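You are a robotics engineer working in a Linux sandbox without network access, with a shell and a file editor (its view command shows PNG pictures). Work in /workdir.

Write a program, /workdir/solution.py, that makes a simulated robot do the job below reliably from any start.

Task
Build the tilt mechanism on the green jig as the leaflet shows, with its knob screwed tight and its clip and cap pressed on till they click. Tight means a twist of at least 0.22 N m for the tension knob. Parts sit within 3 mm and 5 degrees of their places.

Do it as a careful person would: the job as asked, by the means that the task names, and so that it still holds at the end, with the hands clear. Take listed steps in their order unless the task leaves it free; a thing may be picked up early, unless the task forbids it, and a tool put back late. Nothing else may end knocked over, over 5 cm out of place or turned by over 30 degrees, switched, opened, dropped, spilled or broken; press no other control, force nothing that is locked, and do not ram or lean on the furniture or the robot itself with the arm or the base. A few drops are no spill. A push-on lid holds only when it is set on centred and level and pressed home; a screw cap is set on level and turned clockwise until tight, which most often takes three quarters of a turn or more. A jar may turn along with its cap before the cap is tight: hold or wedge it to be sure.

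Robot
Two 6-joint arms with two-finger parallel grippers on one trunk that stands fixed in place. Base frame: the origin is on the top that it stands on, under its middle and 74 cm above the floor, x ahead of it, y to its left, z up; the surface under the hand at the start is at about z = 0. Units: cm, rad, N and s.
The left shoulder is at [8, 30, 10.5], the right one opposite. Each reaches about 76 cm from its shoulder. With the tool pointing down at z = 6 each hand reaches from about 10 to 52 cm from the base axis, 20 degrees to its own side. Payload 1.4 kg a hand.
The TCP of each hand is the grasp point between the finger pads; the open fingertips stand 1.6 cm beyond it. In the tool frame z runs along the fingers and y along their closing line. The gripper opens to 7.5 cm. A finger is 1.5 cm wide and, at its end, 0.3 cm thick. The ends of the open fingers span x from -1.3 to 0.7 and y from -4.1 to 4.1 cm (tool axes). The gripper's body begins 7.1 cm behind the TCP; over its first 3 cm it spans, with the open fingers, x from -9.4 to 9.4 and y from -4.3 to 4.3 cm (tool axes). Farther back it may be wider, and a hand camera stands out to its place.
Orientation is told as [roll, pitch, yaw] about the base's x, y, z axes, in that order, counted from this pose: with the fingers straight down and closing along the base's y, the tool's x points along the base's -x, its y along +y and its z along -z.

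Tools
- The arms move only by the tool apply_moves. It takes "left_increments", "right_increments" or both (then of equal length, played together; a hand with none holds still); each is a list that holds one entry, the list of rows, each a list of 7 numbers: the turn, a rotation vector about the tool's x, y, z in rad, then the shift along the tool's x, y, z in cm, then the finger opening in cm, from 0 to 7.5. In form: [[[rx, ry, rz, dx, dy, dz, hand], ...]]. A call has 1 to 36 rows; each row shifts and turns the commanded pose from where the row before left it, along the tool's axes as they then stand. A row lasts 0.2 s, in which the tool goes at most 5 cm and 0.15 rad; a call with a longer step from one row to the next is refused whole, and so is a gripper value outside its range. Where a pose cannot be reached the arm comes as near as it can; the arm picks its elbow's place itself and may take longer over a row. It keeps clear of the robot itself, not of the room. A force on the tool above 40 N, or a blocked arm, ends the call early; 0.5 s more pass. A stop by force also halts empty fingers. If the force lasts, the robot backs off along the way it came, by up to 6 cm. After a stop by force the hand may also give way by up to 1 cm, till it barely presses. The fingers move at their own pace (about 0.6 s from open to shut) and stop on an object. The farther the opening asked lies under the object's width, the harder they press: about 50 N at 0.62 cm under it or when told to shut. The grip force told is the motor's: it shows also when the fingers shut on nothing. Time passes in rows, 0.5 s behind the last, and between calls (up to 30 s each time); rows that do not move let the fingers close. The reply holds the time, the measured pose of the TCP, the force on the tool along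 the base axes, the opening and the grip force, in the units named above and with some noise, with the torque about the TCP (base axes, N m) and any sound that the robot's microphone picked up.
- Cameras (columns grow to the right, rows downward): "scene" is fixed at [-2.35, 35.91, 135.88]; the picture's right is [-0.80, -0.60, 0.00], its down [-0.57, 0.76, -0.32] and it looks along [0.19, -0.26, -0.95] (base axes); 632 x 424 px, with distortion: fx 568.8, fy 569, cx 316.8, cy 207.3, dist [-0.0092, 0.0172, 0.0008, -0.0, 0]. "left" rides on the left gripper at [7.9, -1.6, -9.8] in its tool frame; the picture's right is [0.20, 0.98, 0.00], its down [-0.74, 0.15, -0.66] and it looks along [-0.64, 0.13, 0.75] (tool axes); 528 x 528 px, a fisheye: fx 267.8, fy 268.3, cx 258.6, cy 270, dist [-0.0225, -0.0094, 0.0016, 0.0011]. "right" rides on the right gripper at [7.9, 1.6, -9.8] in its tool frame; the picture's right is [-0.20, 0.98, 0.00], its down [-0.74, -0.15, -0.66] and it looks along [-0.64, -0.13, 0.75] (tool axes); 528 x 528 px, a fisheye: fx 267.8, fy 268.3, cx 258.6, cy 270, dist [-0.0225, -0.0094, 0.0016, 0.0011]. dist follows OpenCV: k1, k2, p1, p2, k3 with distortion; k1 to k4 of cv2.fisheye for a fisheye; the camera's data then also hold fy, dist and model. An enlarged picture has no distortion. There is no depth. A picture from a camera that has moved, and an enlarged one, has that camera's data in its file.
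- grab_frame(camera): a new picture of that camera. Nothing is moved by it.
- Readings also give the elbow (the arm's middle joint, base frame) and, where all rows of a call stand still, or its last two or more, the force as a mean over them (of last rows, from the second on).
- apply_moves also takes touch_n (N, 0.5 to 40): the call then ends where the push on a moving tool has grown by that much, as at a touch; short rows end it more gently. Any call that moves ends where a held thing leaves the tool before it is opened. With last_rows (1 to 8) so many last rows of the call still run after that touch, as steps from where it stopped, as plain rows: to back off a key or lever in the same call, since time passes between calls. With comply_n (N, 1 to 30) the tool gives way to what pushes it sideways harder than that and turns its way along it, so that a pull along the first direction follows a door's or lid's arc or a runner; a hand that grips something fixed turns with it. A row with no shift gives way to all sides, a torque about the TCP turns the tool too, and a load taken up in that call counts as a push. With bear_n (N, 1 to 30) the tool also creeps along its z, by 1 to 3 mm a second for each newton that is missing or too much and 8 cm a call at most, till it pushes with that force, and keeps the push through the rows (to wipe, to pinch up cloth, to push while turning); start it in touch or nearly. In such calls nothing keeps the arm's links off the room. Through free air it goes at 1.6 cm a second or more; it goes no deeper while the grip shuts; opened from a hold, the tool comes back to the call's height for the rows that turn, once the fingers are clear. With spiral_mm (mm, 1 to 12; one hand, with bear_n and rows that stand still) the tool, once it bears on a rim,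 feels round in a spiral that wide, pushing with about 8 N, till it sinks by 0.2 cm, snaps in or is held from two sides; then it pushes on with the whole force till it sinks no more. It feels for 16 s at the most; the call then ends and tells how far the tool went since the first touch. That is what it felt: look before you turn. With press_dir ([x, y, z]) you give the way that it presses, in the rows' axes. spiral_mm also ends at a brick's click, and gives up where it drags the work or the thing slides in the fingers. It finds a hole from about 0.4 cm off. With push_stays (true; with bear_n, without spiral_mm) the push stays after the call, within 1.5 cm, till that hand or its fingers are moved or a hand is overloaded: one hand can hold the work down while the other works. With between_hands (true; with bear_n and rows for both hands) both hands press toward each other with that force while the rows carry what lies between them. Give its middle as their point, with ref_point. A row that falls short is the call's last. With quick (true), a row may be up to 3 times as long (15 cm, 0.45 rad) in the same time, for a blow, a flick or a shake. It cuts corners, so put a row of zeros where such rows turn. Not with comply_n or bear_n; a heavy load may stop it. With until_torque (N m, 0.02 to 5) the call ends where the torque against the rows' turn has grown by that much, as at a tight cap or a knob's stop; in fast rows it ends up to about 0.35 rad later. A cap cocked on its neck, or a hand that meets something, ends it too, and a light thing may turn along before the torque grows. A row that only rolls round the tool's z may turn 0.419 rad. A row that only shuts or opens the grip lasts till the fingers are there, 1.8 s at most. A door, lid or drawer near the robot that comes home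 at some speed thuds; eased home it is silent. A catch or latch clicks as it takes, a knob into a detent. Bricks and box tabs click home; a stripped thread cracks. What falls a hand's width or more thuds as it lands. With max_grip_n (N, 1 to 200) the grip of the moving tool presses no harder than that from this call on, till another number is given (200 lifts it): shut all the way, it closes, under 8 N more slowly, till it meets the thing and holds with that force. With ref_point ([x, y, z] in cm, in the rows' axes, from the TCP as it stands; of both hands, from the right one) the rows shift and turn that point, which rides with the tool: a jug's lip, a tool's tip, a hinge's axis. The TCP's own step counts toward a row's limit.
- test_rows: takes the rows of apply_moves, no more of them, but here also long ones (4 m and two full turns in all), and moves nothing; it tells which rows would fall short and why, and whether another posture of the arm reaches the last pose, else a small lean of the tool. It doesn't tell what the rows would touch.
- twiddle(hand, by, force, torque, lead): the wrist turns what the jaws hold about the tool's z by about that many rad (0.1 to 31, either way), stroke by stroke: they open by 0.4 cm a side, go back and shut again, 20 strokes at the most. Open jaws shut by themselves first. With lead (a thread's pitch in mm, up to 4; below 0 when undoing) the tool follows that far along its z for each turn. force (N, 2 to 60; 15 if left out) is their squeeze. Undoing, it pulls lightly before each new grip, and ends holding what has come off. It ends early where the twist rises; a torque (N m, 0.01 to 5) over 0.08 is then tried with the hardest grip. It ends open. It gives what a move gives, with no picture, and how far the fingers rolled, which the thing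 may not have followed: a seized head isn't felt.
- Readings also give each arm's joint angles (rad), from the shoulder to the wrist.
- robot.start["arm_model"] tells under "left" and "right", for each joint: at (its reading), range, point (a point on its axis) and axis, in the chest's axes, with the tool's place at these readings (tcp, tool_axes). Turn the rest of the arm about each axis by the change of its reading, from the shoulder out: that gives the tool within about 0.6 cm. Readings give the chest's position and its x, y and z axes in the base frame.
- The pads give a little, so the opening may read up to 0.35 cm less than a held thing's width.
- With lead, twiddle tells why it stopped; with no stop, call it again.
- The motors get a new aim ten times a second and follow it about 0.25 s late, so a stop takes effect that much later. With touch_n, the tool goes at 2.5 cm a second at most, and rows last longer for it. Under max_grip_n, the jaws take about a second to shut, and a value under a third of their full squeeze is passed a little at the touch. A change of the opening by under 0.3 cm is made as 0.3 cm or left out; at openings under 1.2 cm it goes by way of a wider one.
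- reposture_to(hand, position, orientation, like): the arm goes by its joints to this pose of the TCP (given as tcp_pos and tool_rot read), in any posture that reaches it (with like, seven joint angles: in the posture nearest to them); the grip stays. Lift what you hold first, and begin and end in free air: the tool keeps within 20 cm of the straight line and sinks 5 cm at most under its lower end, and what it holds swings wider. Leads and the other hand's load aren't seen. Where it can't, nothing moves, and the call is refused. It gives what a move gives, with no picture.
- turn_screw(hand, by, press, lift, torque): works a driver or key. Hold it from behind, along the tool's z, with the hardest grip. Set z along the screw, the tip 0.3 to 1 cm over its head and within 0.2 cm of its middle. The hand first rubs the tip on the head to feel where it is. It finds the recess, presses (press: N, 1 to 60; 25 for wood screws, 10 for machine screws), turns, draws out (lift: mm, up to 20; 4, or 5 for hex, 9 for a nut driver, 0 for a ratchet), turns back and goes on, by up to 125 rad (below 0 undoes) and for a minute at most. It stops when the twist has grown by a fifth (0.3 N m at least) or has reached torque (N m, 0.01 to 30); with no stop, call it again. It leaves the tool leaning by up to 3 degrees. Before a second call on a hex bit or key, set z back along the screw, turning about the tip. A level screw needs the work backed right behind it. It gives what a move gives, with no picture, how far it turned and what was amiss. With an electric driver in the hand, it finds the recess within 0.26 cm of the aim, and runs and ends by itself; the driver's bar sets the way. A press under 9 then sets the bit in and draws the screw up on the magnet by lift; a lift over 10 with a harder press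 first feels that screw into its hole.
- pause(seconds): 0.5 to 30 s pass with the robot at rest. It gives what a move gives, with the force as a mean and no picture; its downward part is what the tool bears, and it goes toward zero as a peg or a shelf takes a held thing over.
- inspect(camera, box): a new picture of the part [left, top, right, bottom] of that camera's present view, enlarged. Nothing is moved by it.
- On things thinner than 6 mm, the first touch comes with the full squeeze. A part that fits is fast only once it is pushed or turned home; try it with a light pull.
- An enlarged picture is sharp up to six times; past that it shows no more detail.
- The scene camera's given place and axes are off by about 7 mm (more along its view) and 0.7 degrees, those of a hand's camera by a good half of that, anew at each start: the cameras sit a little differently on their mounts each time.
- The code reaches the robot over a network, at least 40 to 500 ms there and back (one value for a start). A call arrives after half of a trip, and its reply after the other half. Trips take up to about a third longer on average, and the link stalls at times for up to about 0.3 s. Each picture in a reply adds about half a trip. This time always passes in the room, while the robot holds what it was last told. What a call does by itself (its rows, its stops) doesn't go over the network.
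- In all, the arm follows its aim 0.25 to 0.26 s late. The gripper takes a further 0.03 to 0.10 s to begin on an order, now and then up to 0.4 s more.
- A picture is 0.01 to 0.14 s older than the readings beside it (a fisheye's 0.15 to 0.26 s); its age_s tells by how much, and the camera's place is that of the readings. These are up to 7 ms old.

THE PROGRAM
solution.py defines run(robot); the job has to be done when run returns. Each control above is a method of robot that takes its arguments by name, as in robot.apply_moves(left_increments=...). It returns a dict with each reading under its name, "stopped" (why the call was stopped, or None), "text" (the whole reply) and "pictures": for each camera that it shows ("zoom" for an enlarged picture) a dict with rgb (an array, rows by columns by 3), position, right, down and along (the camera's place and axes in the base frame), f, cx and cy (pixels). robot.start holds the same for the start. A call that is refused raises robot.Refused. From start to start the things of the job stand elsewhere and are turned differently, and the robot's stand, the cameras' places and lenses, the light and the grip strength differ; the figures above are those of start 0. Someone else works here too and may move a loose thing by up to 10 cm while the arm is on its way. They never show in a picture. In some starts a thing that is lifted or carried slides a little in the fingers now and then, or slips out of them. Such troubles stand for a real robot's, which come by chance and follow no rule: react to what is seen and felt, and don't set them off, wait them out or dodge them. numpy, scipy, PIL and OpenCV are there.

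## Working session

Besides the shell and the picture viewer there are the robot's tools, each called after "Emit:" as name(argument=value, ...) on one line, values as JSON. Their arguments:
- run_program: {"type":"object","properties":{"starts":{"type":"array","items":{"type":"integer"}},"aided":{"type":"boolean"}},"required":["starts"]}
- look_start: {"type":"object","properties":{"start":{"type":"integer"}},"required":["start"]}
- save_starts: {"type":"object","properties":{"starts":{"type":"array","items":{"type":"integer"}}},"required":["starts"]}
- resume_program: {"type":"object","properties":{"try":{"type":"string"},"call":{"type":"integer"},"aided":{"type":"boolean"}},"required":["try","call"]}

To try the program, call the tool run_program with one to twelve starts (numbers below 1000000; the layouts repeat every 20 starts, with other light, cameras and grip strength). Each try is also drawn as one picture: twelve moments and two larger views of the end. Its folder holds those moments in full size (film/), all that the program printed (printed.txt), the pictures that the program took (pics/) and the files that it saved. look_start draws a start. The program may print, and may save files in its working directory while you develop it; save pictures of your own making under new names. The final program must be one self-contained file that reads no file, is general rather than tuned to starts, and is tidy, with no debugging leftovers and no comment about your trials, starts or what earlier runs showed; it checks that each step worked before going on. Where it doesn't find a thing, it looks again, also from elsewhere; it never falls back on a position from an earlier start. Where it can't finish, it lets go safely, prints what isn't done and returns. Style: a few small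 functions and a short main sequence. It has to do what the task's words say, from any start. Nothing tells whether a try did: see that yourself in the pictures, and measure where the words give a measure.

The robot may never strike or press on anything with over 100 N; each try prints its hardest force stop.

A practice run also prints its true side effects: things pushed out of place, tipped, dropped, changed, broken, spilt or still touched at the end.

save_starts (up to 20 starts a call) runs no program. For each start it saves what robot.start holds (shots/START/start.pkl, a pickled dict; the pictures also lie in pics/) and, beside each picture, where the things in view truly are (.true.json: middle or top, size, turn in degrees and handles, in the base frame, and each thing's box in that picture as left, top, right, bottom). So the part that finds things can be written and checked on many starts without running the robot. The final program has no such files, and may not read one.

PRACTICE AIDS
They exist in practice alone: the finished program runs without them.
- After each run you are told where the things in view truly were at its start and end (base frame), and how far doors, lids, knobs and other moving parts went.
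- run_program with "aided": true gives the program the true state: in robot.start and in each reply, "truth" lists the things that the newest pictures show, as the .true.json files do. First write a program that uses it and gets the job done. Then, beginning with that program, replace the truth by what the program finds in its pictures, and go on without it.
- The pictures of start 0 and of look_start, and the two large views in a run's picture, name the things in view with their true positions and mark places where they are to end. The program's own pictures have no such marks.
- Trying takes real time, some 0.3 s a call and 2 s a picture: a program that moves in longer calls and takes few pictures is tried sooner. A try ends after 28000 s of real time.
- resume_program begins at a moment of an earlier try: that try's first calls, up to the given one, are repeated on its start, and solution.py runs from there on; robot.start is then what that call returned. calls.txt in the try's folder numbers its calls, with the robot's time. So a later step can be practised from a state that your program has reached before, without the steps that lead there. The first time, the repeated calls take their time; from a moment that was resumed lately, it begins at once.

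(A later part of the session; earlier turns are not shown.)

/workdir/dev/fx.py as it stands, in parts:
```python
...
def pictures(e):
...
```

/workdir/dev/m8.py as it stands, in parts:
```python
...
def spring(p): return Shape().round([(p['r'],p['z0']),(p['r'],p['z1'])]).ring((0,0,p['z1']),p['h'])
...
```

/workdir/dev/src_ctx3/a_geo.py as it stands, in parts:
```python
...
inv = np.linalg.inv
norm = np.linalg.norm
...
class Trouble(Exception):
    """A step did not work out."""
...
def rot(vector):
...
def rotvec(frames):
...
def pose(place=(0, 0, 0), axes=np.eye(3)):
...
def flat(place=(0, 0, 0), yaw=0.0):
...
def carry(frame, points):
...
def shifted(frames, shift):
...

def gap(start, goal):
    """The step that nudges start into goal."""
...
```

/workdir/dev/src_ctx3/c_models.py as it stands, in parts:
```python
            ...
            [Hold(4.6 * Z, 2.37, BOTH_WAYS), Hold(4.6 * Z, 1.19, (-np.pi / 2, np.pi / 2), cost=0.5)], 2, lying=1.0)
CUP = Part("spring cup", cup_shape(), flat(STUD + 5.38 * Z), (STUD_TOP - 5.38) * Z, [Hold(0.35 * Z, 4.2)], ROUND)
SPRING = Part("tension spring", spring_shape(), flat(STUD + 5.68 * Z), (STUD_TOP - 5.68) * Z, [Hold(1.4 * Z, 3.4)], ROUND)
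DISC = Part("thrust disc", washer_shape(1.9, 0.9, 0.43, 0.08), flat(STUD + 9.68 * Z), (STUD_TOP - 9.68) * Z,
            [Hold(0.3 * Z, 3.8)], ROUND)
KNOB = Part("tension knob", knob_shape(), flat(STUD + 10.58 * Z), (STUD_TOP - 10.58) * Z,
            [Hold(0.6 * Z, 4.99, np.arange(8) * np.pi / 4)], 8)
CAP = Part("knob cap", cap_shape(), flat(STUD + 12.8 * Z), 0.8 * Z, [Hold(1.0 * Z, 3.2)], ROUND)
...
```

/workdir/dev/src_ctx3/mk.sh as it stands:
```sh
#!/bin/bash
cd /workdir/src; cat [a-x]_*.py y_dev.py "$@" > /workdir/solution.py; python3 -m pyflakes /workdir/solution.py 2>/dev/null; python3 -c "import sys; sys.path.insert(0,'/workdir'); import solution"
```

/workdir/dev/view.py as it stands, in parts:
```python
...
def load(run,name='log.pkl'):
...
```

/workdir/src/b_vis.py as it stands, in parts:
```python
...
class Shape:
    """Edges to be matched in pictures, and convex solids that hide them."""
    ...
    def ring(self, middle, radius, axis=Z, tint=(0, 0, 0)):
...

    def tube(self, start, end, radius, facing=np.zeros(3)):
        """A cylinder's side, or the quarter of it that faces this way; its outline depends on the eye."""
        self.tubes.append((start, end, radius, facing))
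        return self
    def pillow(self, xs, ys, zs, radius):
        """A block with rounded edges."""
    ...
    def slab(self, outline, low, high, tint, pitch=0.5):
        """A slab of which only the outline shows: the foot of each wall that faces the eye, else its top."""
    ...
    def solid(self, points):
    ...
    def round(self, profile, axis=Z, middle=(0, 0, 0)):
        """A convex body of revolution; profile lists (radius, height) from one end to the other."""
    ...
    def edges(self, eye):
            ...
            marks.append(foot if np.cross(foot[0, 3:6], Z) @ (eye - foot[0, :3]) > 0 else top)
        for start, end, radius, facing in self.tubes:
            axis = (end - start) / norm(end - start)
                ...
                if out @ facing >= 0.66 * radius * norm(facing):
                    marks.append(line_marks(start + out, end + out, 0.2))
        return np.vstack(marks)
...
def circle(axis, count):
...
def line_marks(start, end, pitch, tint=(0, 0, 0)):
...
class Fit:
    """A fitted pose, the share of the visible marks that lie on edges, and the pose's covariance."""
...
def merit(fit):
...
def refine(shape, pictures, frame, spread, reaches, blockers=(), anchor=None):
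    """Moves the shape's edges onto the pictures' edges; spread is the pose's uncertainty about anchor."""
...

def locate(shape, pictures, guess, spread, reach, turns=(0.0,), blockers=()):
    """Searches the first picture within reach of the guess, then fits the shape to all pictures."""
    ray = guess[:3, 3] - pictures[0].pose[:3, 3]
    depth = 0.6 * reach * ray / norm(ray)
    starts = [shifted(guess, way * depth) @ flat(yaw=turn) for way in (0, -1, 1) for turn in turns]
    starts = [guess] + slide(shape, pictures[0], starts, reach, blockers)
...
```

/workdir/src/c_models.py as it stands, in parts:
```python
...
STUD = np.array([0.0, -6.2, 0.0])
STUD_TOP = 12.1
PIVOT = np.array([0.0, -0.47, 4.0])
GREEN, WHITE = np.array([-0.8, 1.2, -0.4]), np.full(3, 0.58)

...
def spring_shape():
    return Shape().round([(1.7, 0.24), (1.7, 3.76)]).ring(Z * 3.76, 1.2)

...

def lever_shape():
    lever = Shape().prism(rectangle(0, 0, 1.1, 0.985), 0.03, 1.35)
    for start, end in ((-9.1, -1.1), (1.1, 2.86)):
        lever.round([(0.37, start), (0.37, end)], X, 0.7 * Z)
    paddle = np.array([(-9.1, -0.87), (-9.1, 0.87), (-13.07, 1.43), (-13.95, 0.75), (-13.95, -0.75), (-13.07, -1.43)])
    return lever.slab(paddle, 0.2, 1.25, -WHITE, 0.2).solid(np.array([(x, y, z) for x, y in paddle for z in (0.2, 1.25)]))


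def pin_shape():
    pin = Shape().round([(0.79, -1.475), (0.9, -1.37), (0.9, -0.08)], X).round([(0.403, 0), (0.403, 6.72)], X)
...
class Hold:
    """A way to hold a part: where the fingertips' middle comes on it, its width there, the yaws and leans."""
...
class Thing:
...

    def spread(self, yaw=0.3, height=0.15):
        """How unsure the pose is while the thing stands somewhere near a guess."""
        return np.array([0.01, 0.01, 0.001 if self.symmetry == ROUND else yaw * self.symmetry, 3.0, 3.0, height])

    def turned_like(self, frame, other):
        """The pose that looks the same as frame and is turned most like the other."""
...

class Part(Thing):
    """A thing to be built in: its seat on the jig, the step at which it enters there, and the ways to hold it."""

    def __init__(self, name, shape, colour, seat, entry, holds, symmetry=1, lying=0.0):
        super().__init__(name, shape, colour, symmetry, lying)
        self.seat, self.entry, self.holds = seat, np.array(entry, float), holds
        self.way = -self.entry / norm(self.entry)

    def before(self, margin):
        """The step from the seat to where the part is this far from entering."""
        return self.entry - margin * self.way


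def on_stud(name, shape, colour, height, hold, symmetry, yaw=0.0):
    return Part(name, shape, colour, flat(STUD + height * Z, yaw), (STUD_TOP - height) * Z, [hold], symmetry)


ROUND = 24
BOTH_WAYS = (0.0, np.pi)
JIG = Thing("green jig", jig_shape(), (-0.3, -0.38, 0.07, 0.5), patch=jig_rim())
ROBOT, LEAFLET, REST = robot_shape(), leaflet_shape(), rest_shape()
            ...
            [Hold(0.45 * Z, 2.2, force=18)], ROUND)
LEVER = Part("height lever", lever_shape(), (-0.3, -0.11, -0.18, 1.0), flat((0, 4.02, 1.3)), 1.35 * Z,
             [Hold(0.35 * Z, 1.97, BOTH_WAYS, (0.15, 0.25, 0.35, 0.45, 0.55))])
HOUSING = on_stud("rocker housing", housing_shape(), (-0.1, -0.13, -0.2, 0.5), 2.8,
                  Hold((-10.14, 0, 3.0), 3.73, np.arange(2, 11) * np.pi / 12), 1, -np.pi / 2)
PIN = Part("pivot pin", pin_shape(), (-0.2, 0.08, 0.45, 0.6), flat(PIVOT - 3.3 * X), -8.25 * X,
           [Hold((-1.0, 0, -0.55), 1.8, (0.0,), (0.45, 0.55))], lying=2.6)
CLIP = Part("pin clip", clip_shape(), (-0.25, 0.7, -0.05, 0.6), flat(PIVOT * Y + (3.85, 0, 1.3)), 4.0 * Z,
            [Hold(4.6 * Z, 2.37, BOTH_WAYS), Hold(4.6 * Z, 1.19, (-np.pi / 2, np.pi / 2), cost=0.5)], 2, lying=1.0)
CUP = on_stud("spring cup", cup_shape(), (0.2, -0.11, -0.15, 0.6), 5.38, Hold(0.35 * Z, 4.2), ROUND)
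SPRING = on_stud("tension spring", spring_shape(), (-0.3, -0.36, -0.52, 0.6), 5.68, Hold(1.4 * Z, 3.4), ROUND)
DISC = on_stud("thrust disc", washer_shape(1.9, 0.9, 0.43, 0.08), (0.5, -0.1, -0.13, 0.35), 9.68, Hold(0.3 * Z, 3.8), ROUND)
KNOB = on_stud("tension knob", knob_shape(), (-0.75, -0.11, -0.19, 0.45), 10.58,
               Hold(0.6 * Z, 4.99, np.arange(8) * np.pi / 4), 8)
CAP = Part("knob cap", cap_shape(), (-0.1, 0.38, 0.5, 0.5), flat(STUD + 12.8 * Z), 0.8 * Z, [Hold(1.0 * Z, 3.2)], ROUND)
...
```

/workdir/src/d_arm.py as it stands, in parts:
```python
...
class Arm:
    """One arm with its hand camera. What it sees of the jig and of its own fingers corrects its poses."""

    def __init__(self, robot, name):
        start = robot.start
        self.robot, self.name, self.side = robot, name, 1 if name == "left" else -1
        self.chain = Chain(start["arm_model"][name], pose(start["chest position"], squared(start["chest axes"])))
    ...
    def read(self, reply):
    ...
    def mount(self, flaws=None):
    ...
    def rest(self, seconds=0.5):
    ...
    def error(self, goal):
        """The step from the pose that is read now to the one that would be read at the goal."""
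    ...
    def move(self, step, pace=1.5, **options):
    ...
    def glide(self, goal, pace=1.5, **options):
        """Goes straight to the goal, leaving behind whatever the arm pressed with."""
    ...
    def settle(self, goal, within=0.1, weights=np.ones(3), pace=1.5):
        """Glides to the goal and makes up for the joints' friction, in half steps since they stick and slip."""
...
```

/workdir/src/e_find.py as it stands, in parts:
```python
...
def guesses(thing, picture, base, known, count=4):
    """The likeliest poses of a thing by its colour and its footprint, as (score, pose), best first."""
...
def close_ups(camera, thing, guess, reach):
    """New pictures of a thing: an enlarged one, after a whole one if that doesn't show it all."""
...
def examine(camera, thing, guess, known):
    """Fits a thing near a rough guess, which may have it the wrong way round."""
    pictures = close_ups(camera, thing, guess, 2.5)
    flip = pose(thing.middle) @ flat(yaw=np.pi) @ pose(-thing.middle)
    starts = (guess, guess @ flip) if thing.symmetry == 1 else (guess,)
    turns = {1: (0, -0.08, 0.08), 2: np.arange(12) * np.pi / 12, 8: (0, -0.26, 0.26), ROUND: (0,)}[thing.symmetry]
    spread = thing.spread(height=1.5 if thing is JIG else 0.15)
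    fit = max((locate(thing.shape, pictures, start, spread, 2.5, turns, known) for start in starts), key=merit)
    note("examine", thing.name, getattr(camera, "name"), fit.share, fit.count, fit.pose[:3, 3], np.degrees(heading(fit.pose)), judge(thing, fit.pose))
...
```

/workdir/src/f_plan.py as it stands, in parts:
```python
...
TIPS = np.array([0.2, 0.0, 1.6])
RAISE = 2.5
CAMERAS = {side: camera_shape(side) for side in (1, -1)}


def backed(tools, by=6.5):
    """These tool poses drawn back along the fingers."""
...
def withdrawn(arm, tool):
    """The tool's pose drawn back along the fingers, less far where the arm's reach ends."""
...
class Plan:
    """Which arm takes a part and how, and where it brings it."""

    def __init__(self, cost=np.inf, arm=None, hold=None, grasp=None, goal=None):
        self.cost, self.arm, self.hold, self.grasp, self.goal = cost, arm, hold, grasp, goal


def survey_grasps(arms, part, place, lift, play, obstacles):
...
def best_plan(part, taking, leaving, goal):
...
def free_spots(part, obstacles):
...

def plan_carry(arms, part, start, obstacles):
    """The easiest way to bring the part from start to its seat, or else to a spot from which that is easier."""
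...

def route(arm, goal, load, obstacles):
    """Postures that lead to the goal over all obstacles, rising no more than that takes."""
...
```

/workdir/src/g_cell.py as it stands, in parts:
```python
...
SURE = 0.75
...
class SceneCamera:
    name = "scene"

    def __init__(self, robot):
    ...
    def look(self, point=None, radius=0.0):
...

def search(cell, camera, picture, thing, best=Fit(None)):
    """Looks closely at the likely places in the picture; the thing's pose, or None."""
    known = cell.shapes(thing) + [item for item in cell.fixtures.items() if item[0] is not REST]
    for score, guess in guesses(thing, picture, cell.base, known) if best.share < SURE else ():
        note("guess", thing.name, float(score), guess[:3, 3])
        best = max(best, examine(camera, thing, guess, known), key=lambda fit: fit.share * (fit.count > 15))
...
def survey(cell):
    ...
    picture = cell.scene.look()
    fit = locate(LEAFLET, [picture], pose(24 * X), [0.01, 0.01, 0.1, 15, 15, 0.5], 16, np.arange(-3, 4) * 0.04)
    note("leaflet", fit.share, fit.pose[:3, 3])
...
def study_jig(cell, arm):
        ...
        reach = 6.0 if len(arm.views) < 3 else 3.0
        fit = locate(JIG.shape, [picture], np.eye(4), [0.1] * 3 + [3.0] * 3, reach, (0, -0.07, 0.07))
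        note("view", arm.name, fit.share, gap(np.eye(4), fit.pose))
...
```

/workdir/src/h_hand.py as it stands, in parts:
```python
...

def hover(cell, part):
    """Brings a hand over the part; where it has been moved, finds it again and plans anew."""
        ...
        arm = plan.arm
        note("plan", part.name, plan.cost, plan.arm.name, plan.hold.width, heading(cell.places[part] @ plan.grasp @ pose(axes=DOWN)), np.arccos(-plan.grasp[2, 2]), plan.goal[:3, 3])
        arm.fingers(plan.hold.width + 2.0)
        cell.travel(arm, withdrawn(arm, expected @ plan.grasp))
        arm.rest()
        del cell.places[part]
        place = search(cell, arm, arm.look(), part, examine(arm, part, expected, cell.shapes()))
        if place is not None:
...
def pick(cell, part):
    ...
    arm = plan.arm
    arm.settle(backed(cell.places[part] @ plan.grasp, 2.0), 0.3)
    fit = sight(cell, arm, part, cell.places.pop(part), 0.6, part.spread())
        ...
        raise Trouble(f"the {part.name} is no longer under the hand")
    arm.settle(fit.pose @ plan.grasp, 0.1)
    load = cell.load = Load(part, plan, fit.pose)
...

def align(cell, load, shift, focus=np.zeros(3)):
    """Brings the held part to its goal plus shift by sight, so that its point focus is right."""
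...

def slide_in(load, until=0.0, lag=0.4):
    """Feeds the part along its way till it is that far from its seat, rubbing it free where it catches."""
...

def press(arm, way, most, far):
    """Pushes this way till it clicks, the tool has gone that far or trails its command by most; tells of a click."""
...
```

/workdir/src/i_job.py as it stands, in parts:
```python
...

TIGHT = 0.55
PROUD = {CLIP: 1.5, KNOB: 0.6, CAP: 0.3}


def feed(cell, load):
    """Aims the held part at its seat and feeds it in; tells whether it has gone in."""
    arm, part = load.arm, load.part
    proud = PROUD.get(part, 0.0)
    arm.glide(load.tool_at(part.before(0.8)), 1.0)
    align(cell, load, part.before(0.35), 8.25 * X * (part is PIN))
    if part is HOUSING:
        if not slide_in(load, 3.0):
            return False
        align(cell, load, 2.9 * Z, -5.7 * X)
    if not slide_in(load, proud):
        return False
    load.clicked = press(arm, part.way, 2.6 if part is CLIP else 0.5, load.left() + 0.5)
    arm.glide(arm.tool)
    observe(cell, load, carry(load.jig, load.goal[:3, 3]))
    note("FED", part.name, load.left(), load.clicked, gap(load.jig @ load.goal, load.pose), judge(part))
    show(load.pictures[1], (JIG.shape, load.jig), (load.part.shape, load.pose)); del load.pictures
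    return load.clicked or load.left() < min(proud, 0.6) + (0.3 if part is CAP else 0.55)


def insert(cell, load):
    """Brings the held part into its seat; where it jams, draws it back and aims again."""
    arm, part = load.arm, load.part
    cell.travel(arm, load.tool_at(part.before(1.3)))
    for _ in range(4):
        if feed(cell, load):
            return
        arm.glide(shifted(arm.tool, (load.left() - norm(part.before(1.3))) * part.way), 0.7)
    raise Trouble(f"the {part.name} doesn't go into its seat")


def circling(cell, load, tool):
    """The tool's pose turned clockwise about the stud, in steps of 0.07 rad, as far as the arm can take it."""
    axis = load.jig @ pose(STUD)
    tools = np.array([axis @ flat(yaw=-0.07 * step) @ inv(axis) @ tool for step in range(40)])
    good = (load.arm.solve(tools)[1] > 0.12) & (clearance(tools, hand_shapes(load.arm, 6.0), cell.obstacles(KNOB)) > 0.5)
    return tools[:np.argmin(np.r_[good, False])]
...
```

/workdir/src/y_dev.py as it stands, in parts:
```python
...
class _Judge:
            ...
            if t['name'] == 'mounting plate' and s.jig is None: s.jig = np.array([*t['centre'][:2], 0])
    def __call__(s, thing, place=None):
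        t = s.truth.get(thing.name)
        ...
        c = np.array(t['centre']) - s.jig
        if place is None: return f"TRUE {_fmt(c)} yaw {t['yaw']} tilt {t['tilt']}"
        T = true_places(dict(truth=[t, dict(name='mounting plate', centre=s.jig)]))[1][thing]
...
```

View /workdir/pics/a.png

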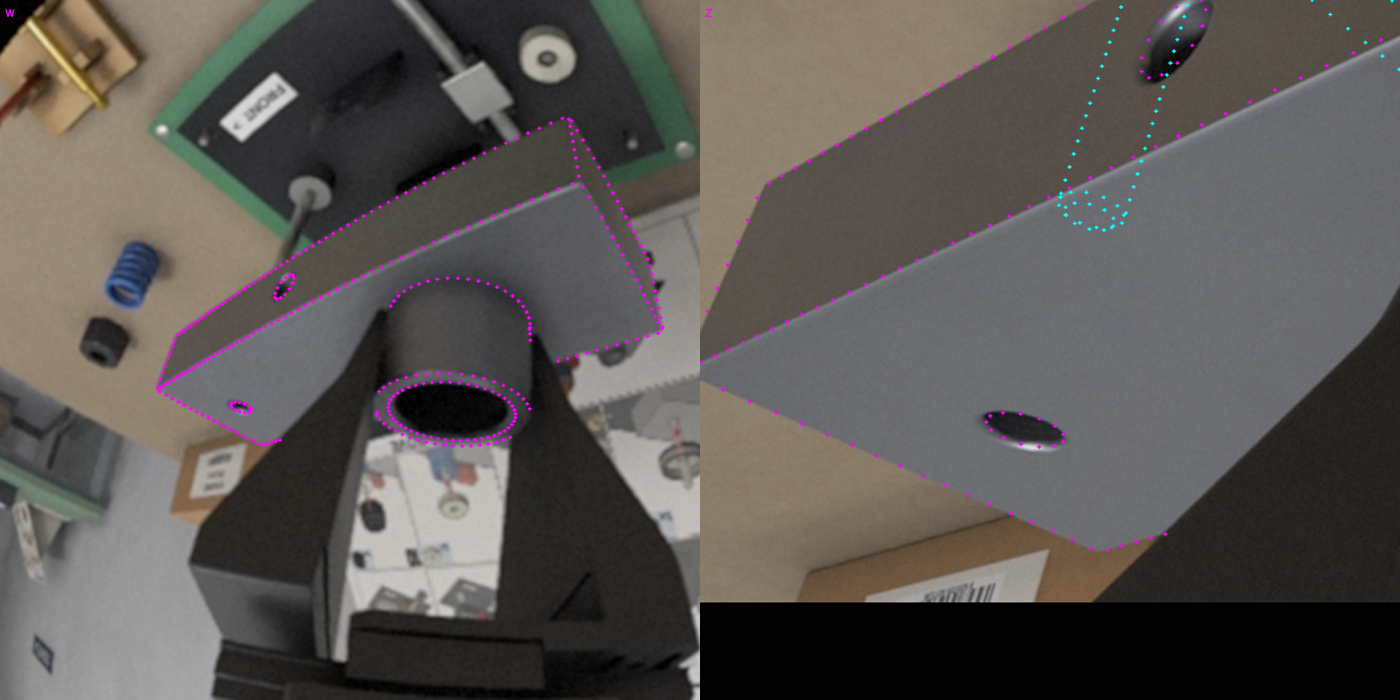

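```bash
cd /workdir; for s in 110 102; do awk '/CHECKPOINT/{p=$0} /  push /{ if(n<2) printf "%s %s %s|", $3, $10, $11; n++; if(n==2) print "  " p; next} !/>>/{n=0}' runs/020_start$s/notes.txt | cut -c1-120; done; grep "align miss" runs/020_start110/notes.txt | cut -c1-60 | tr '\n' ' ' | sed 's/align miss//g' | cut -c1-2500
```

```text
1.40 0.06 0.01|1.10 -0.03 -0.03|   109 CHECKPOINT rubber stop held
1.64 -0.05 -0.02|1.11 -0.05 0.04|   187 CHECKPOINT height lever held
6.75 0.01 0.07|6.34 -0.04 0.03|   228 CHECKPOINT rocker housing held
6.73 0.02 -0.01|6.42 -0.01 0.09|   228 CHECKPOINT rocker housing held
6.66 0.07 0.02|6.02 -0.01 0.08|   228 CHECKPOINT rocker housing held
6.66 0.00 0.09|6.51 0.00 0.13|   228 CHECKPOINT rocker housing held
2.92 -0.06 0.07|2.50 -0.06 0.09|   228 CHECKPOINT rocker housing held
8.51 -8.52 -0.05|8.06 -8.07 -0.13|   422 CHECKPOINT pivot pin held
2.85 -0.00 0.05|2.03 -0.08 -0.05|   497 CHECKPOINT pin clip held
7.19 -0.08 -0.03|6.80 -0.02 0.01|   561 CHECKPOINT spring cup held
6.66 0.08 -0.00|6.26 -0.06 0.10|   618 CHECKPOINT tension spring held
2.70 -0.06 -0.09|2.13 -0.06 -0.01|   692 CHECKPOINT thrust disc held
1.19 -0.01 -0.05|0.82 -0.03 -0.14|   738 CHECKPOINT tension knob held
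0.79 0.04 0.09|0.35 -0.05 0.09|   909 CHECKPOINT knob cap held
1.60 0.01 0.01|1.26 0.03 0.01|   107 CHECKPOINT rubber stop held
1.81 0.00 -0.02|1.41 0.01 -0.02|   175 CHECKPOINT height lever held
6.74 0.03 0.03|6.38 -0.03 -0.02|   229 CHECKPOINT rocker housing held
6.66 -0.03 -0.02|6.28 -0.16 0.03|   229 CHECKPOINT rocker housing held
6.91 0.04 0.03|6.28 -0.11 0.13|   229 CHECKPOINT rocker housing held
2.94 -0.03 0.10|2.58 -0.03 0.11|   229 CHECKPOINT rocker housing held
8.61 -8.61 0.05|8.18 -8.18 -0.02|   379 CHECKPOINT pivot pin held
2.86 0.11 0.00|2.37 0.01 0.11|   442 CHECKPOINT pin clip held
 114  [0.20 -0.04 0.73]  119  [0.05 0.02 -0.05]  192  [0.20 -0.26 0.86]  197  [-0.03 -0.00 -0.06]  233  [-0.47 0.34 -0.00]  242  [-0.02 0.06 0.10]  267  [-0.25 0.41 0.19]  275  [0.10 -0.08 0.25]  281  [-0.01 -0.10 0.08]  300  [-0.09 0.12 0.37]  305  [0.03 0.02 0.01]  330  [-0.19 0.21 0.12]  340  [-0.06 -0.11 0.27]  346  [-0.05 -0.12 0.20]  356  [-0.02 0.09 0.01]  378  [-0.07 0.15 -0.11]  388  [-0.06 0.09 0.04]  427  [-0.82 -0.07 -0.01]  438  [0.09 0.01 0.02]  502  [-0.48 0.05 0.11]  509  [0.11 -0.03 0.24]  515  [-0.01 0.07 -0.00]  566  [-0.20 -0.02 0.21]  571  [-0.06 -0.01 0.12]  623  [-0.28 0.02 0.51]  628  [-0.05 -0.14 0.14]  638  [-0.11 0.16 -0.13]  645  [0.07 -0.01 -0.11]  697  [-0.40 -0.11 0.63]  703  [-0.08 -0.08 -0.07]  743  [-0.29 0.19 0.60]  748  [-0.02 -0.05 -0.08]  914  [-0.18 0.10 0.41]  923  [0.04 0.09 -0.06] 
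```

```bash
cd /workdir; cat dev/t2.py; cat dev/lg.py; grep -E "plan|TROUBLE|real time|lever" runs/020_start106/notes.txt | cut -c1-200 | head; tail -1 runs/020_start110/notes.txt
```

```text
import sys,json,glob,pickle,time; sys.path.insert(0,'/workdir')
from solution import *
class Rb: pass
def fake(s):
    rb=Rb(); rb.start=pickle.load(open(f'/workdir/shots/{s}/start.pkl','rb')); rb.start['truth']=json.load(open(glob.glob(f'/workdir/shots/{s}/pics/*scene*.true.json')[0]))['things']
    cell=Cell(rb); jig,pl=true_places(rb.start); cell.take_origin(jig)
    for k,v in pl.items(): remember(cell,k,v)
    for t in rb.start['truth']:
        T=cell.base@flat([*t['centre'][:2],0],np.radians(t['yaw']+90))
        if 'leaflet' in t['name']: cell.fixtures[LEAFLET]=T
        if 'box' in t['name']: cell.fixtures[Shape().block((-t['size'][1]/2,t['size'][1]/2),(-t['size'][0]/2,t['size'][0]/2),(0,10))]=T
    return cell
if __name__=='__main__':
  for s in map(int,sys.argv[1:]) if sys.argv[1:] else range(20):
    cell=fake(s); out=[]; t=time.time()
    for part in PARTS:
        txt=part.name.split()[1][:4]
        while part in cell.places:
            try: p=plan_carry(cell.arms,part,cell.places[part],cell.obstacles(part))
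            except Trouble: txt+=' XXXXX'; break
            txt+=f' {p.cost:.1f}{p.arm.name[0]}{np.arctan2(-p.grasp[0,2]*np.cos(heading(p.grasp@pose(axes=DOWN)))-p.grasp[1,2]*np.sin(heading(p.grasp@pose(axes=DOWN))),-p.grasp[2,2])*-100:.0f}'+('*' if p.hold.cost else '')
            if norm(p.goal[:3,3]-part.seat[:3,3])<.01: break
            cell.places[part]=p.goal
        out.append(txt)
        cell.places[part]=part.seat
    print(f'{s:2d}','|'.join(out),round(time.time()-t),flush=True)
import sys,json,glob,pickle,time; sys.path.insert(0,'/workdir')
from solution import *
import solution as S
def rundir(run,start=None): return sorted(glob.glob(f'/workdir/runs/{int(run):03d}_start{"*" if start is None else start}'))[0]
def calls(run,start=None): return pickle.load(open(rundir(run,start)+'/calls.pkl','rb'))
def reading(r,h): return pose(r[h+'_tcp_pos'],Rotation.from_euler('xyz',r[h+'_tool_rot']).as_matrix()@DOWN)
def dump(run,a,b,start=None,h=None):
    st,L=calls(run,start); prev={k:reading(L[a-1][2],k) for k in('left','right')}
    for i in range(a,b):
        n,kw,r=L[i]
        if n in('grab_frame','inspect'): continue
        hh=h or ('left' if 'left_increments' in kw else 'right' if 'right_increments' in kw else hh)
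        T=prev[hh].copy(); rows=kw.get(hh+'_increments',[[]])[0]
        for row in rows: T=T@pose(row[3:6],rot(row[:3]))
        N=reading(r,hh)
        print(i+1,n[:5],len(rows),'cmd',S._fmt(gap(prev[hh],T)),'got',S._fmt(gap(prev[hh],N)),'F',r[hh+'_ft_force'],r[hh+'_wrist_torque'],'w',r[hh+'_grip_width'],'t',r['time'],'STOP' if r['stopped'] else ''); prev[hh]=N
def ortho(pic,origin,u,v,ur,vr,k,g=0.5):
    """picture of the plane origin + a*u + b*v, with grid ticks"""
    a=np.arange(ur[0],ur[1],1/k); b=np.arange(vr[1],vr[0],-1/k); A,B=np.meshgrid(a,b)
    P=np.array(origin,float)+A[...,None]*np.array(u,float)+B[...,None]*np.array(v,float)
    im=sample(pic.data['rgb'],pic.pixels(P).reshape(*A.shape,2)); im=(255*(im/255.)**g).astype(np.uint8)
    for t in np.arange(np.ceil(ur[0]*2)/2,ur[1],.5):
        x=int((t-ur[0])*k); im[::6,x]=(255,0,255) if t%1==0 else (0,255,255)
        if t%1==0: cv2.putText(im,f'{t:.0f}',(x+2,im.shape[0]-4),0,.45,(255,255,0),1)
    for t in np.arange(np.ceil(vr[0]*2)/2,vr[1],.5):
        y=min(int((vr[1]-t)*k),im.shape[0]-1); im[y,::6]=(255,0,255) if t%1==0 else (0,255,255)
        if t%1==0: cv2.putText(im,f'{t:.0f}',(2,y-2),0,.45,(255,255,0),1)
    return im
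if __name__=='__main__': dump(int(sys.argv[1]),int(sys.argv[2]),int(sys.argv[3]),sys.argv[5] if len(sys.argv)>5 else None,sys.argv[4])
  15 guess height lever 0.55 [13.99 36.27 0.00]
  16 examine height lever scene 0.46 113.17 [13.96 36.00 0.01] -58.94 RIGHT 0.17 -0.9
  89 plan rubber stop 0.15 left 2.20 -0.78 0.15 [0.00 7.40 1.30]
 131 CHECKPOINT height lever
 131 TROUBLE no hand can take the height lever where it lies
 132 TROUBLE no hand can take the height lever where it lies
 133 TROUBLE no hand can take the height lever where it lies
 134 real time 117.60 cpu 20.59
 938 real time 1144.82 cpu 60.56
```

```bash
cd /workdir/src; rm -rf ../dev/src_ctx5; cp -r . ../dev/src_ctx5; python3 - <<'E'
import re
def sub(f, a, b):
    s=open(f).read(); assert s.count(a)==1,(f,a,s.count(a)); open(f,'w').write(s.replace(a,b))
# geometry helpers
sub('a_geo.py','''def gap(start, goal):''','''def pivoted(point, turn):
    """The motion that turns by this rotation vector about a point."""
    return pose(point, rot(turn)) @ pose(-np.asarray(point))


def yawed(frame, turns):
    return [frame @ flat(yaw=turn) for turn in turns]


def gap(start, goal):''')
# tinted tubes
sub('b_vis.py','''    def tube(self, start, end, radius, facing=np.zeros(3)):''','''    def tube(self, start, end, radius, facing=np.zeros(3), tint=np.zeros(3)):''')
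sub('b_vis.py','self.tubes.append((start, end, radius, facing))','self.tubes.append((start, end, radius, facing, tint))')
sub('b_vis.py','for start, end, radius, facing in self.tubes:','for start, end, radius, facing, tint in self.tubes:')
sub('b_vis.py','marks.append(line_marks(start + out, end + out, 0.2))','marks.append(line_marks(start + out, end + out, 0.2, side * tint))')
sub('b_vis.py','''def locate(shape, pictures, guess, spread, reach, turns=(0.0,), blockers=()):
    """Searches the first picture within reach of the guess, then fits the shape to all pictures."""''','''def locate(shape, pictures, guess, spread, reach, variants=(), blockers=()):
    """Searches the first picture within reach of the guess and its variants, then fits the shape to all pictures."""''')
sub('b_vis.py','''    starts = [shifted(guess, way * depth) @ flat(yaw=turn) for way in (0, -1, 1) for turn in turns]''','''    starts = [shifted(start, way * depth) for way in (0, -1, 1) for start in (guess, *variants)]''')
# models
sub('c_models.py','''GREEN, WHITE = np.array([-0.8, 1.2, -0.4]), np.full(3, 0.58)''','''GREEN, BLUE, WHITE = np.array([-0.8, 1.2, -0.4]), np.array([-0.7, 0.0, 0.7]), np.full(3, 0.58)''')
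sub('c_models.py','''    return Shape().round([(1.7, 0.24), (1.7, 3.76)]).ring(Z * 3.76, 1.2)''','''    spring = Shape().slab(1.7 * circle(Z, 48)[:, :2], 0.24, 3.76, BLUE).tube(Z * 0.24, Z * 3.76, 1.7, tint=BLUE)
    return spring.solid(np.vstack([1.7 * circle(Z, 16) + Z * z for z in (0.24, 3.76)]))''')
s=open('c_models.py').read(); a=s.index('def lever_shape'); b=s.index('def pin_shape')
open('c_models.py','w').write(s[:a]+'''def lever_shape():
    lever = Shape().pillow((-1.22, 1.22), (-1.1, 1.1), (0.0, 1.4), 0.14)
    for start, end in ((-9.11, -1.22), (1.22, 3.08)):
        lever.round([(0.4, start), (0.4, end)], X, 0.87 * Z)
    paddle = np.array([(-9.11, -0.89), (-9.11, 0.89), (-13.33, 1.47), (-13.94, 0.98), (-13.94, -0.98), (-13.33, -1.47)])
    return lever.slab(paddle, 0.2, 1.35, -WHITE, 0.2).solid(np.array([(x, y, z) for x, y in paddle for z in (0.2, 1.35)]))


'''+s[b:])
sub('c_models.py','''flat((0, 4.02, 1.3)), 1.35 * Z,
             [Hold(0.35 * Z, 1.97, BOTH_WAYS''','''flat((0, 4.03, 1.3)), 1.4 * Z,
             [Hold(0.35 * Z, 2.2, BOTH_WAYS''')
sub('c_models.py','''    def spread(self, yaw=0.3, height=0.15):
        """How unsure the pose is while the thing stands somewhere near a guess."""
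        return np.array([0.01, 0.01, 0.001 if self.symmetry == ROUND else yaw * self.symmetry, 3.0, 3.0, height])''','''    def spread(self, height):
        """How unsure the pose is while the thing stands somewhere near a guess."""
        return np.array([0.01, 0.01, 0.001 if self.symmetry == ROUND else 0.3 * self.symmetry, 3.0, 3.0, height])''')
sub('d_arm.py','''corrects its poses."""

''','''corrects its poses."""

    height_error = 0.4

''')
sub('e_find.py','''    flip = pose(thing.middle) @ flat(yaw=np.pi) @ pose(-thing.middle)
    starts = (guess, guess @ flip) if''','''    starts = (guess, guess @ pivoted(thing.middle, np.pi * Z)) if''')
sub('e_find.py','''{1: (0, -0.08, 0.08), 2: np.arange(12) * np.pi / 12, 8: (0, -0.26, 0.26), ROUND: (0,)}''','''{1: (-0.08, 0.08), 2: np.arange(1, 12) * np.pi / 12, 8: (-0.26, 0.26), ROUND: ()}''')
sub('e_find.py','''thing.spread(height=1.5 if thing is JIG else 0.15)''','''thing.spread(1.5 if thing is JIG else camera.height_error)''')
sub('e_find.py','''spread, 2.5, turns, known)''','''spread, 2.5, yawed(start, turns), known)''')
sub('g_cell.py','''    name = "scene"
''','''    name, height_error = "scene", 0.15
''')
sub('g_cell.py','''16, np.arange(-3, 4) * 0.04)''','''16,
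                 yawed(pose(24 * X), (-0.12, -0.08, -0.04, 0.04, 0.08, 0.12)))''')
sub('g_cell.py','''reach, (0, -0.07, 0.07))''','''reach, yawed(np.eye(4), (-0.07, 0.07)))''')
E
grep -n "spread(" *.py | cut -c1-140; cat ../dev/f2.py
```

```text
c_models.py:149:    def spread(self, height):
e_find.py:77:    spread = thing.spread(1.5 if thing is JIG else camera.height_error)
h_hand.py:19:def turned_spread(frame, spread):
h_hand.py:55:        fit = refine(shape, pictures, self.pose, turned_spread(tool, IN_HAND), (0.15, 0.1, 0.06, 0.05), others)
h_hand.py:56:        slid = locate(shape, pictures, self.pose, turned_spread(tool, SLID), 0.9, blockers=others)
h_hand.py:91:    fit = sight(cell, arm, part, cell.places.pop(part), 0.6, part.spread())
i_job.py:105:    fit = sight(cell, load.arm, part, seat, 0.6, part.spread())
from s1 import *
from f1 import truth
import collections
S.note=lambda *a:None; S.show=lambda *a:None
class Cam:
    name='scene'
    def __init__(s,P): s.Z=[Picture(p[2],camera_pose(p[2])) for p in P if p[0]=='inspect' and p[1]=='scene']; s.W=Picture(P[0][2],camera_pose(P[0][2]))
    def look(s,point=None,radius=0):
        if point is None: return s.W
        return min(s.Z,key=lambda z:norm(z.pixels(point)[0]-z.size/2)/z.scale(point)+abs(z.size[1]/2/z.scale(point)-radius)/10)
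res=collections.defaultdict(list)
for run,s in [(18,s) for s in range(100,110)]+[(19,s) for s in range(110,120)]:
    st,P=pics(run,s); pl=truth(st); cam=Cam(P); known=[(ROBOT,np.eye(4)),(LEAFLET,pl.pop(LEAFLET))]
    j=locate(JIG.shape,[cam.look(pl[JIG][:3,3],18)],pl[JIG],[0.012]*3+[1.5]*3,3.)
    if j.share>.5:
        for z in cam.Z+[cam.W]: z.pose=pl[JIG]@inv(j.pose)@z.pose
    known.append((JIG.shape,pl[JIG])); known.append((cartons(cam.W,np.eye(4),known),np.eye(4)))
    for th in SEARCH_ORDER:
        if th not in pl: continue
        G=guesses(th,cam.W,np.eye(4),known); txt='-'
        for i,(sc,g) in enumerate(G):
            if norm(carry(g,th.middle)-carry(pl[th],th.middle))<3.5:
                f=examine(cam,th,g,known); e=gap(pl[th],th.turned_like(f.pose,pl[th])); txt=f'{i if i else ""}:{100*f.share:.0f}'+('!' if norm(e[3:])>.5 or norm(e[:3])>.07 else '')
                if f.share>LEAST_SHARE[th]: known.append((th.shape,f.pose))
                break
        res[th.name].append(txt)
for k,v in res.items(): print(f'{k:15s}',' '.join(f'{x:>6s}' for x in v))
```

```bash
cd /workdir/src; python3 - <<'E'
def sub(f, a, b):
    s=open(f).read(); assert s.count(a)==1,(f,a,s.count(a)); open(f,'w').write(s.replace(a,b))
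def between(f, a, b, new):
    s=open(f).read(); i=s.index(a); j=s.index(b,i) if b else len(s); open(f,'w').write(s[:i]+new+s[j:])
between('c_models.py','class Part(Thing)','ROUND = 24','''class Part(Thing):
    """A thing to be built in: its seat on the jig, the step at which it enters there, and the ways to hold it."""

    def __init__(self, name, shape, colour, seat, entry, holds, symmetry=1, lying=0.0):
        super().__init__(name, shape, colour, symmetry, lying)
        self.seat, self.mouth, self.holds = seat, norm(entry), holds
        self.way = -entry / self.mouth

    def before(self, margin):
        """The step from the seat to where the part is this far from entering."""
        return -(self.mouth + margin) * self.way


def on_stud(name, shape, colour, height, holds, symmetry, yaw=0.0):
    return Part(name, shape, colour, flat(STUD + height * Z, yaw), (STUD_TOP - height) * Z, holds, symmetry)


''')
sub('c_models.py','''Hold((-10.14, 0, 3.0), 3.73, np.arange(2, 11) * np.pi / 12), 1, -np.pi / 2)''','''[Hold((-10.14, 0, 3.0), 3.73, (np.pi / 2 - off, np.pi / 2 + off), cost=off) for off in np.arange(5) * np.pi / 12],
                  1, -np.pi / 2)''')
sub('c_models.py','Hold(0.35 * Z, 4.2), ROUND','[Hold(0.35 * Z, 4.2)], ROUND')
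sub('c_models.py','Hold(1.4 * Z, 3.4), ROUND','[Hold(1.4 * Z, 3.4)], ROUND')
sub('c_models.py','Hold(0.3 * Z, 3.8), ROUND','[Hold(0.3 * Z, 3.8)], ROUND')
sub('c_models.py','Hold(0.6 * Z, 4.99, np.arange(8) * np.pi / 4), 8','[Hold(0.6 * Z, 4.99, np.arange(8) * np.pi / 4)], 8')

sub('f_plan.py','''    """Which arm takes a part and how, and where it brings it."""

    def __init__(self, cost=np.inf, arm=None, hold=None, grasp=None, goal=None):
        self.cost, self.arm, self.hold, self.grasp, self.goal = cost, arm, hold, grasp, goal
''','''    """Which arm takes a part and how, where it brings it, and how the part tips as the fingers close."""

    def __init__(self, cost=np.inf, arm=None, hold=None, grasp=None, goal=None):
        self.cost, self.arm, self.hold, self.grasp, self.goal, self.tilt = cost, arm, hold, grasp, goal, np.eye(4)

    def tool_on(self, place):
        return place @ self.tilt @ self.grasp
''')
between('f_plan.py','def plan_carry','def route','''def plan_from(arms, part, start, obstacles):
    """The easiest way to bring the part from start to its seat, or else to a spot from which that is easier."""
    taking = survey_grasps(arms, part, start, RAISE * Z, 2.0, obstacles)
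    seating = survey_grasps(arms, part, part.seat, part.before(1.3), 0.8, obstacles)
    best = best_plan(part, taking, seating, part.seat)
    if best.cost > 4.0 and part.lying == 0 and min(costs.min() for costs in taking.values()) < HOPELESS:
        for spot in free_spots(part, obstacles):
            resting = survey_grasps(arms, part, spot, RAISE * Z, 2.0, obstacles)
            plan = best_plan(part, taking, resting, spot)
            plan.cost += best_plan(part, resting, seating, part.seat).cost + 1.5
            best = min(best, plan, key=lambda one: one.cost)
            if best.cost < 4.5:
                break
    return best


def plan_carry(arms, part, start, obstacles):
    """Plans the carry. At the end of the reach the hand may come in aslant, so that the lever rolls into its grip."""
    for roll in (0, 0.15, -0.15, 0.3, -0.3) if part is LEVER else (0,):
        tilt = shifted(pivoted(part.holds[0].tips, roll * X), 1.3 * abs(roll) * Z)
        plan = plan_from(arms, part, start @ tilt, obstacles)
        if plan.cost < HOPELESS:
            plan.tilt = tilt
            return plan
    raise Trouble(f"no hand can take the {part.name} where it lies")


''')
sub('f_plan.py','RAISE = 2.5\n','RAISE = 2.5\nHOPELESS = 30\n')

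sub('g_cell.py','''def search(cell, camera, picture, thing, best=Fit(None)):
    """Looks closely at the likely places in the picture; the thing's pose, or None."""
    known = cell.shapes(thing) + [item for item in cell.fixtures.items() if item[0] is not REST]
    for score, guess in guesses(thing, picture, cell.base, known) if best.share < SURE else ():
''','''def search(cell, camera, picture, thing, near=None):
    """Looks closely at the likely places in the picture, or at those near a pose; the thing's pose, or None."""
    known = cell.shapes(thing) + [item for item in cell.fixtures.items() if item[0] is not REST]
    best = Fit(None) if near is None else examine(camera, thing, near, known)
    for score, guess in guesses(thing, picture, cell.base, known) if best.share < SURE else ():
        if near is not None and norm(carry(guess, thing.middle) - carry(near, thing.middle)) > 14:
            continue
''')

between('h_hand.py','FIXED =','def hover','''PADS = np.array([0.2, 0.0, 1.0])
FIXED = np.r_[[0.02] * 3, [0.5] * 3]
IN_HAND = np.array([0.01, 0.03, 0.02, 0.15, 0.03, 0.1])
SLID = np.array([0.02, 0.15, 0.04, 0.6, 0.05, 0.6])


def sight(cell, arm, part, guess, reach):
    """Fits a part near its guessed pose in new pictures of the hand camera."""
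    arm.rest()
    pictures = close_ups(arm, part, guess, reach)
    fit = locate(part.shape, pictures, guess, part.spread(arm.height_error), reach, blockers=cell.shapes(part))
    fit.pose = part.turned_like(fit.pose, guess)
    note("sight", part.name, fit.share, fit.count, gap(guess, fit.pose), fit.pose[2, 3])
    show(pictures[-1], (part.shape, fit.pose))
    return fit


def grip_spread(tool, place, spread):
    """The covariance of a held part's pose, from a spread that is told about the pads, in the tool's axes."""
    link = np.kron(np.eye(2), tool[:3, :3])
    link[3:, :3] = np.cross(tool[:3, :3].T, place[:3, 3] - carry(tool, PADS)).T
    return link @ np.diag(spread ** 2) @ link.T


class Load:
    """A part in a hand: its pose in the tool's frame, where it is to go, and the jig's pose as that arm sees it."""

    def __init__(self, part, plan, origin):
        self.part, self.arm, self.hold, self.goal, self.origin = part, plan.arm, plan.hold, plan.goal, origin
        held = inv(self.arm.tool) @ origin @ plan.tilt
        self.held = self.taken = shifted(held, -Y * carry(held, plan.hold.tips)[1])
        self.jig, self.clicked = np.eye(4), False

    @property
    def pose(self):
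        return self.arm.tool @ self.held

    def tool_at(self, shift):
        """The tool's pose when the part is this far from its goal."""
        return self.jig @ shifted(self.goal, shift) @ inv(self.held)

    def offset(self):
        return gap(self.jig @ self.goal, self.pose)[3:] @ self.jig[:3, :3]

    def left(self):
        """How far the part still has to go along its way."""
        return -self.offset() @ self.part.way

    def gripped(self):
        return self.arm.width > 0.6 * self.hold.width

    def check(self):
        if not self.gripped():
            raise Trouble(f"the {self.part.name} isn't between the fingers")

    def refit(self, pictures, others):
        """Finds how the part sits in the fingers; only a clearly better fit shows that it has slid."""
        shape, tool = self.part.shape, self.arm.tool
        taken = tool @ self.taken
        fit = refine(shape, pictures, self.pose, grip_spread(tool, taken, IN_HAND), (0.15, 0.1, 0.06, 0.05), others, taken)
        swung = [tool @ pivoted(PADS, angle * Y) @ self.held for angle in (-0.2, -0.12, -0.05, 0.05, 0.12, 0.2)]
        slid = locate(shape, pictures, self.pose, grip_spread(tool, self.pose, SLID), 0.9, swung, others)
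        has_slid = merit(slid) > 1.2 * merit(fit) + 8
        note("   refit", fit.share, fit.count, gap(self.taken, inv(tool) @ fit.pose), "slid", slid.share, slid.count, gap(self.taken, inv(tool) @ slid.pose), "TAKEN" * bool(has_slid))
        self.held = inv(tool) @ (slid if has_slid else fit).pose
        if has_slid:
            self.taken = self.held


''')
sub('h_hand.py','withdrawn(arm, expected @ plan.grasp)','withdrawn(arm, plan.tool_on(expected))')
sub('h_hand.py','search(cell, arm, arm.look(), part, examine(arm, part, expected, cell.shapes()))','search(cell, arm, arm.look(), part, expected)')
sub('h_hand.py','backed(cell.places[part] @ plan.grasp, 2.0)','backed(plan.tool_on(cell.places[part]), 2.0)')
sub('h_hand.py','cell.places.pop(part), 0.6, part.spread())','cell.places.pop(part), 0.6)')
sub('h_hand.py','arm.settle(fit.pose @ plan.grasp, 0.1)','arm.settle(plan.tool_on(fit.pose), 0.1)')
sub('h_hand.py','plan.goal[:3, 3])','plan.goal[:3, 3], rotvec(plan.tilt))')
between('h_hand.py','def align','def rub','''def align(cell, load, shift):
    """Brings the held part near its goal plus shift, by sight."""
    for _ in range(4):
        observe(cell, load, carry(load.jig @ shifted(load.goal, shift), NOSE.get(load.part, 0 * X)))
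        miss = gap(load.arm.tool, load.tool_at(shift))
        note("align", "miss", miss, judge(load.part, load.pose, load.jig))
        if norm(miss * [8, 8, 8, 1, 1, 1]) < 0.3:
            break
        load.arm.settle(load.tool_at(shift), 0.15, pace=0.7)
    show(load.pictures[1], (JIG.shape, load.jig), (load.part.shape, load.pose)); show(load.pictures[0], (JIG.shape, load.jig), (load.part.shape, load.pose)); del load.pictures


''')
sub('h_hand.py','PADS = np.array([0.2, 0.0, 1.0])\n','PADS = np.array([0.2, 0.0, 1.0])\nNOSE = {PIN: 8.25 * X}\n')
between('h_hand.py','def slide_in','def press','''def slide_in(load, aside, until, lag=0.4):
    """Steers the part to its mouth and feeds it on till it is that far from its seat, with a few rubs where it catches."""
    arm, way = load.arm, load.part.way
    ahead = arm.error(shifted(arm.tool, way))[3:]
    hanging, rubs = min(0.0, gap(arm.reading, arm.aim)[3:] @ ahead), 0
    for _ in range(70):
        load.check()
        left, behind = load.left(), gap(arm.reading, arm.aim)[3:] @ ahead - hanging
        note("   push", left, "lag", behind, "off", gap(load.jig @ load.goal, load.pose), arm.force, arm.width)
        if left < until + 0.1 or (behind > lag and rubs >= (1 if left < until + 0.3 else 2 if left > load.part.mouth - 0.4 else 6)):
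            break
        if behind > lag:
            rub(arm, ahead / norm(ahead), 1.57 * rubs + 0.5 * (rubs // 2), 0.3 + 0.04 * rubs)
            rubs += 1
        elif left > load.part.mouth + 0.1:
            arm.move(np.r_[0, 0, 0, 0.2 * ahead] + 0.6 * arm.error(load.tool_at(aside - left * way)), 0.3)
        else:
            arm.move(np.r_[0, 0, 0, ahead * min(0.5, lag + 0.15 - behind)], 0.3)
    return left < until + 0.5


''')
between('i_job.py','TIGHT =','def circling','''TIGHT = 0.55
PROUD = {CLIP: 1.5, KNOB: 0.6, CAP: 0.3}
PECKS = np.array([(0, 0), (-0.2, 0), (0.2, 0), (0, 0.17), (0, -0.17), (-0.2, 0.17), (-0.2, -0.17), (0.2, 0.17), (0.2, -0.17),
                  (-0.42, 0), (0.42, 0)])


def peck_offsets(load):
    """Offsets at which to try the part, first along the line of sight, which the camera judges least well."""
    way = load.part.way
    across = np.cross(way, carry(load.pose, NOSE.get(load.part, 0 * X)) - (load.arm.tool @ load.arm.mount())[:3, 3])
    return list(PECKS @ [np.cross(across, way), across] / norm(across))


def feed(cell, load, aside):
    """Aims the held part at its seat and feeds it in; tells whether it has gone in."""
    arm, part = load.arm, load.part
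    proud = PROUD.get(part, 0.0)
    arm.glide(load.tool_at(part.before(0.9) + aside), 1.0)
    align(cell, load, part.before(0.7) + aside)
    if part is HOUSING:
        if not slide_in(load, aside, 3.3):
            return False
        observe(cell, load, carry(load.pose, -5.7 * X))
        arm.settle(load.tool_at(load.offset()), 0.08, np.array([1, 1, 0]))
    if not slide_in(load, aside, proud):
        return False
    load.clicked = press(arm, part.way, 2.6 if part is CLIP else 0.5, load.left() + 0.5)
    arm.glide(arm.tool)
    observe(cell, load, carry(load.jig, load.goal[:3, 3]))
    note("FED", part.name, load.left(), load.clicked, gap(load.jig @ load.goal, load.pose), judge(part))
    show(load.pictures[1], (JIG.shape, load.jig), (load.part.shape, load.pose)); del load.pictures
    return load.clicked or load.left() < min(proud, 0.6) + (0.3 if part is CAP else 0.6)


def insert(cell, load):
    """Brings the held part into its seat. Where it jams, draws it back; where it misses, aims a little aside."""
    arm, part = load.arm, load.part
    cell.travel(arm, load.tool_at(part.before(1.3)))
    offsets = peck_offsets(load)
    for _ in range(len(offsets)):
        note("PECK", part.name, offsets[0])
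        if feed(cell, load, offsets[0]):
            return
        if load.left() > part.mouth - 0.6:
            offsets.pop(0)
        arm.glide(shifted(arm.tool, (load.left() - part.mouth - 1.3) * part.way), 0.7)
    raise Trouble(f"the {part.name} doesn't go into its seat")


''')
sub('i_job.py','sight(cell, load.arm, part, seat, 0.6, part.spread())','sight(cell, load.arm, part, seat, 0.6)')
sub('y_dev.py','''    def __call__(s, thing, place=None):''','''    def __call__(s, thing, place=None, jig=None):''')
sub('y_dev.py','''        if place is None: return f"TRUE''','''        if jig is not None:
            lo, hi = thing.shape.skin.min(0), thing.shape.skin.max(0)
            return f"est-true {_fmt(carry(inv(jig) @ place, (lo + hi) / 2) - c)} tilt {t['tilt']}"
        if place is None: return f"TRUE''')
E
grep -n "entry" *.py | cut -c1-120; ./mk.sh z_all.py; cd ../dev; sed -i "s/    name='scene'/    name='scene'; height_error=.15/" f2.py; (python3 t2.py > /tmp/t2.txt &) ; python3 f2.py
```

```text
c_models.py:162:    def __init__(self, name, shape, colour, seat, entry, holds, symmetry=1, lying=0.0):
c_models.py:164:        self.seat, self.mouth, self.holds = seat, norm(entry), holds
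c_models.py:165:        self.way = -entry / self.mouth
pin clip          :44!   :27!   :47!   :45!   :39!    :65   :62!    :52    :66   :44!   :32!    :57    :57    :56    :59    :50   :39!    :57    :60   :58!
tension spring     :86    :61    :95    :88    :82    :66   :67!    :65    :74    :79    :73    :58    :87    :83    :71    :96    :72    :52    :71      -
knob cap           :96    :83    :87    :89    :88    :90   :91!    :84    :86    :87    :89    :89    :91    :89    :89    :82      -    :91    :88
pivot pin          :76    :82    :57    :83    :85    :78   :75!    :75    :83    :85    :77    :75    :78    :78    :74    :79    :77    :79    :84   :39!
rocker housing     :87    :93    :88    :88    :76    :66   :85!    :85    :89    :93    :96    :95    :88    :84   2:81    :90      -    :92    :93      -
tension knob       :49    :40    :51    :53   1:63    :47   :53!    :45    :64    :52    :55   1:46    :63    :55    :51    :53    :60   1:52   :50!      -
height lever       :67   1:79    :67    :54      -    :64   :59!    :59    :70    :66    :50    :79    :64      -    :53   1:76   :55!    :51      -  1:73!
spring cup         :74    :76    :80    :84   1:80   1:71  1:68!    :75    :76   1:79    :73    :69    :82    :79    :74    :74   1:75    :75   1:86   :63!
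thrust disc        :92    :95    :94    :85    :88    :94   :78!    :92    :89    :92    :81    :97    :93    :89    :90    :76    :84    :94    :90      -
rubber stop        :86    :89    :77    :78    :84    :87   :93!    :79    :84    :85    :87    :74    :88    :75    :78    :85    :80    :83    :92   :77!
```

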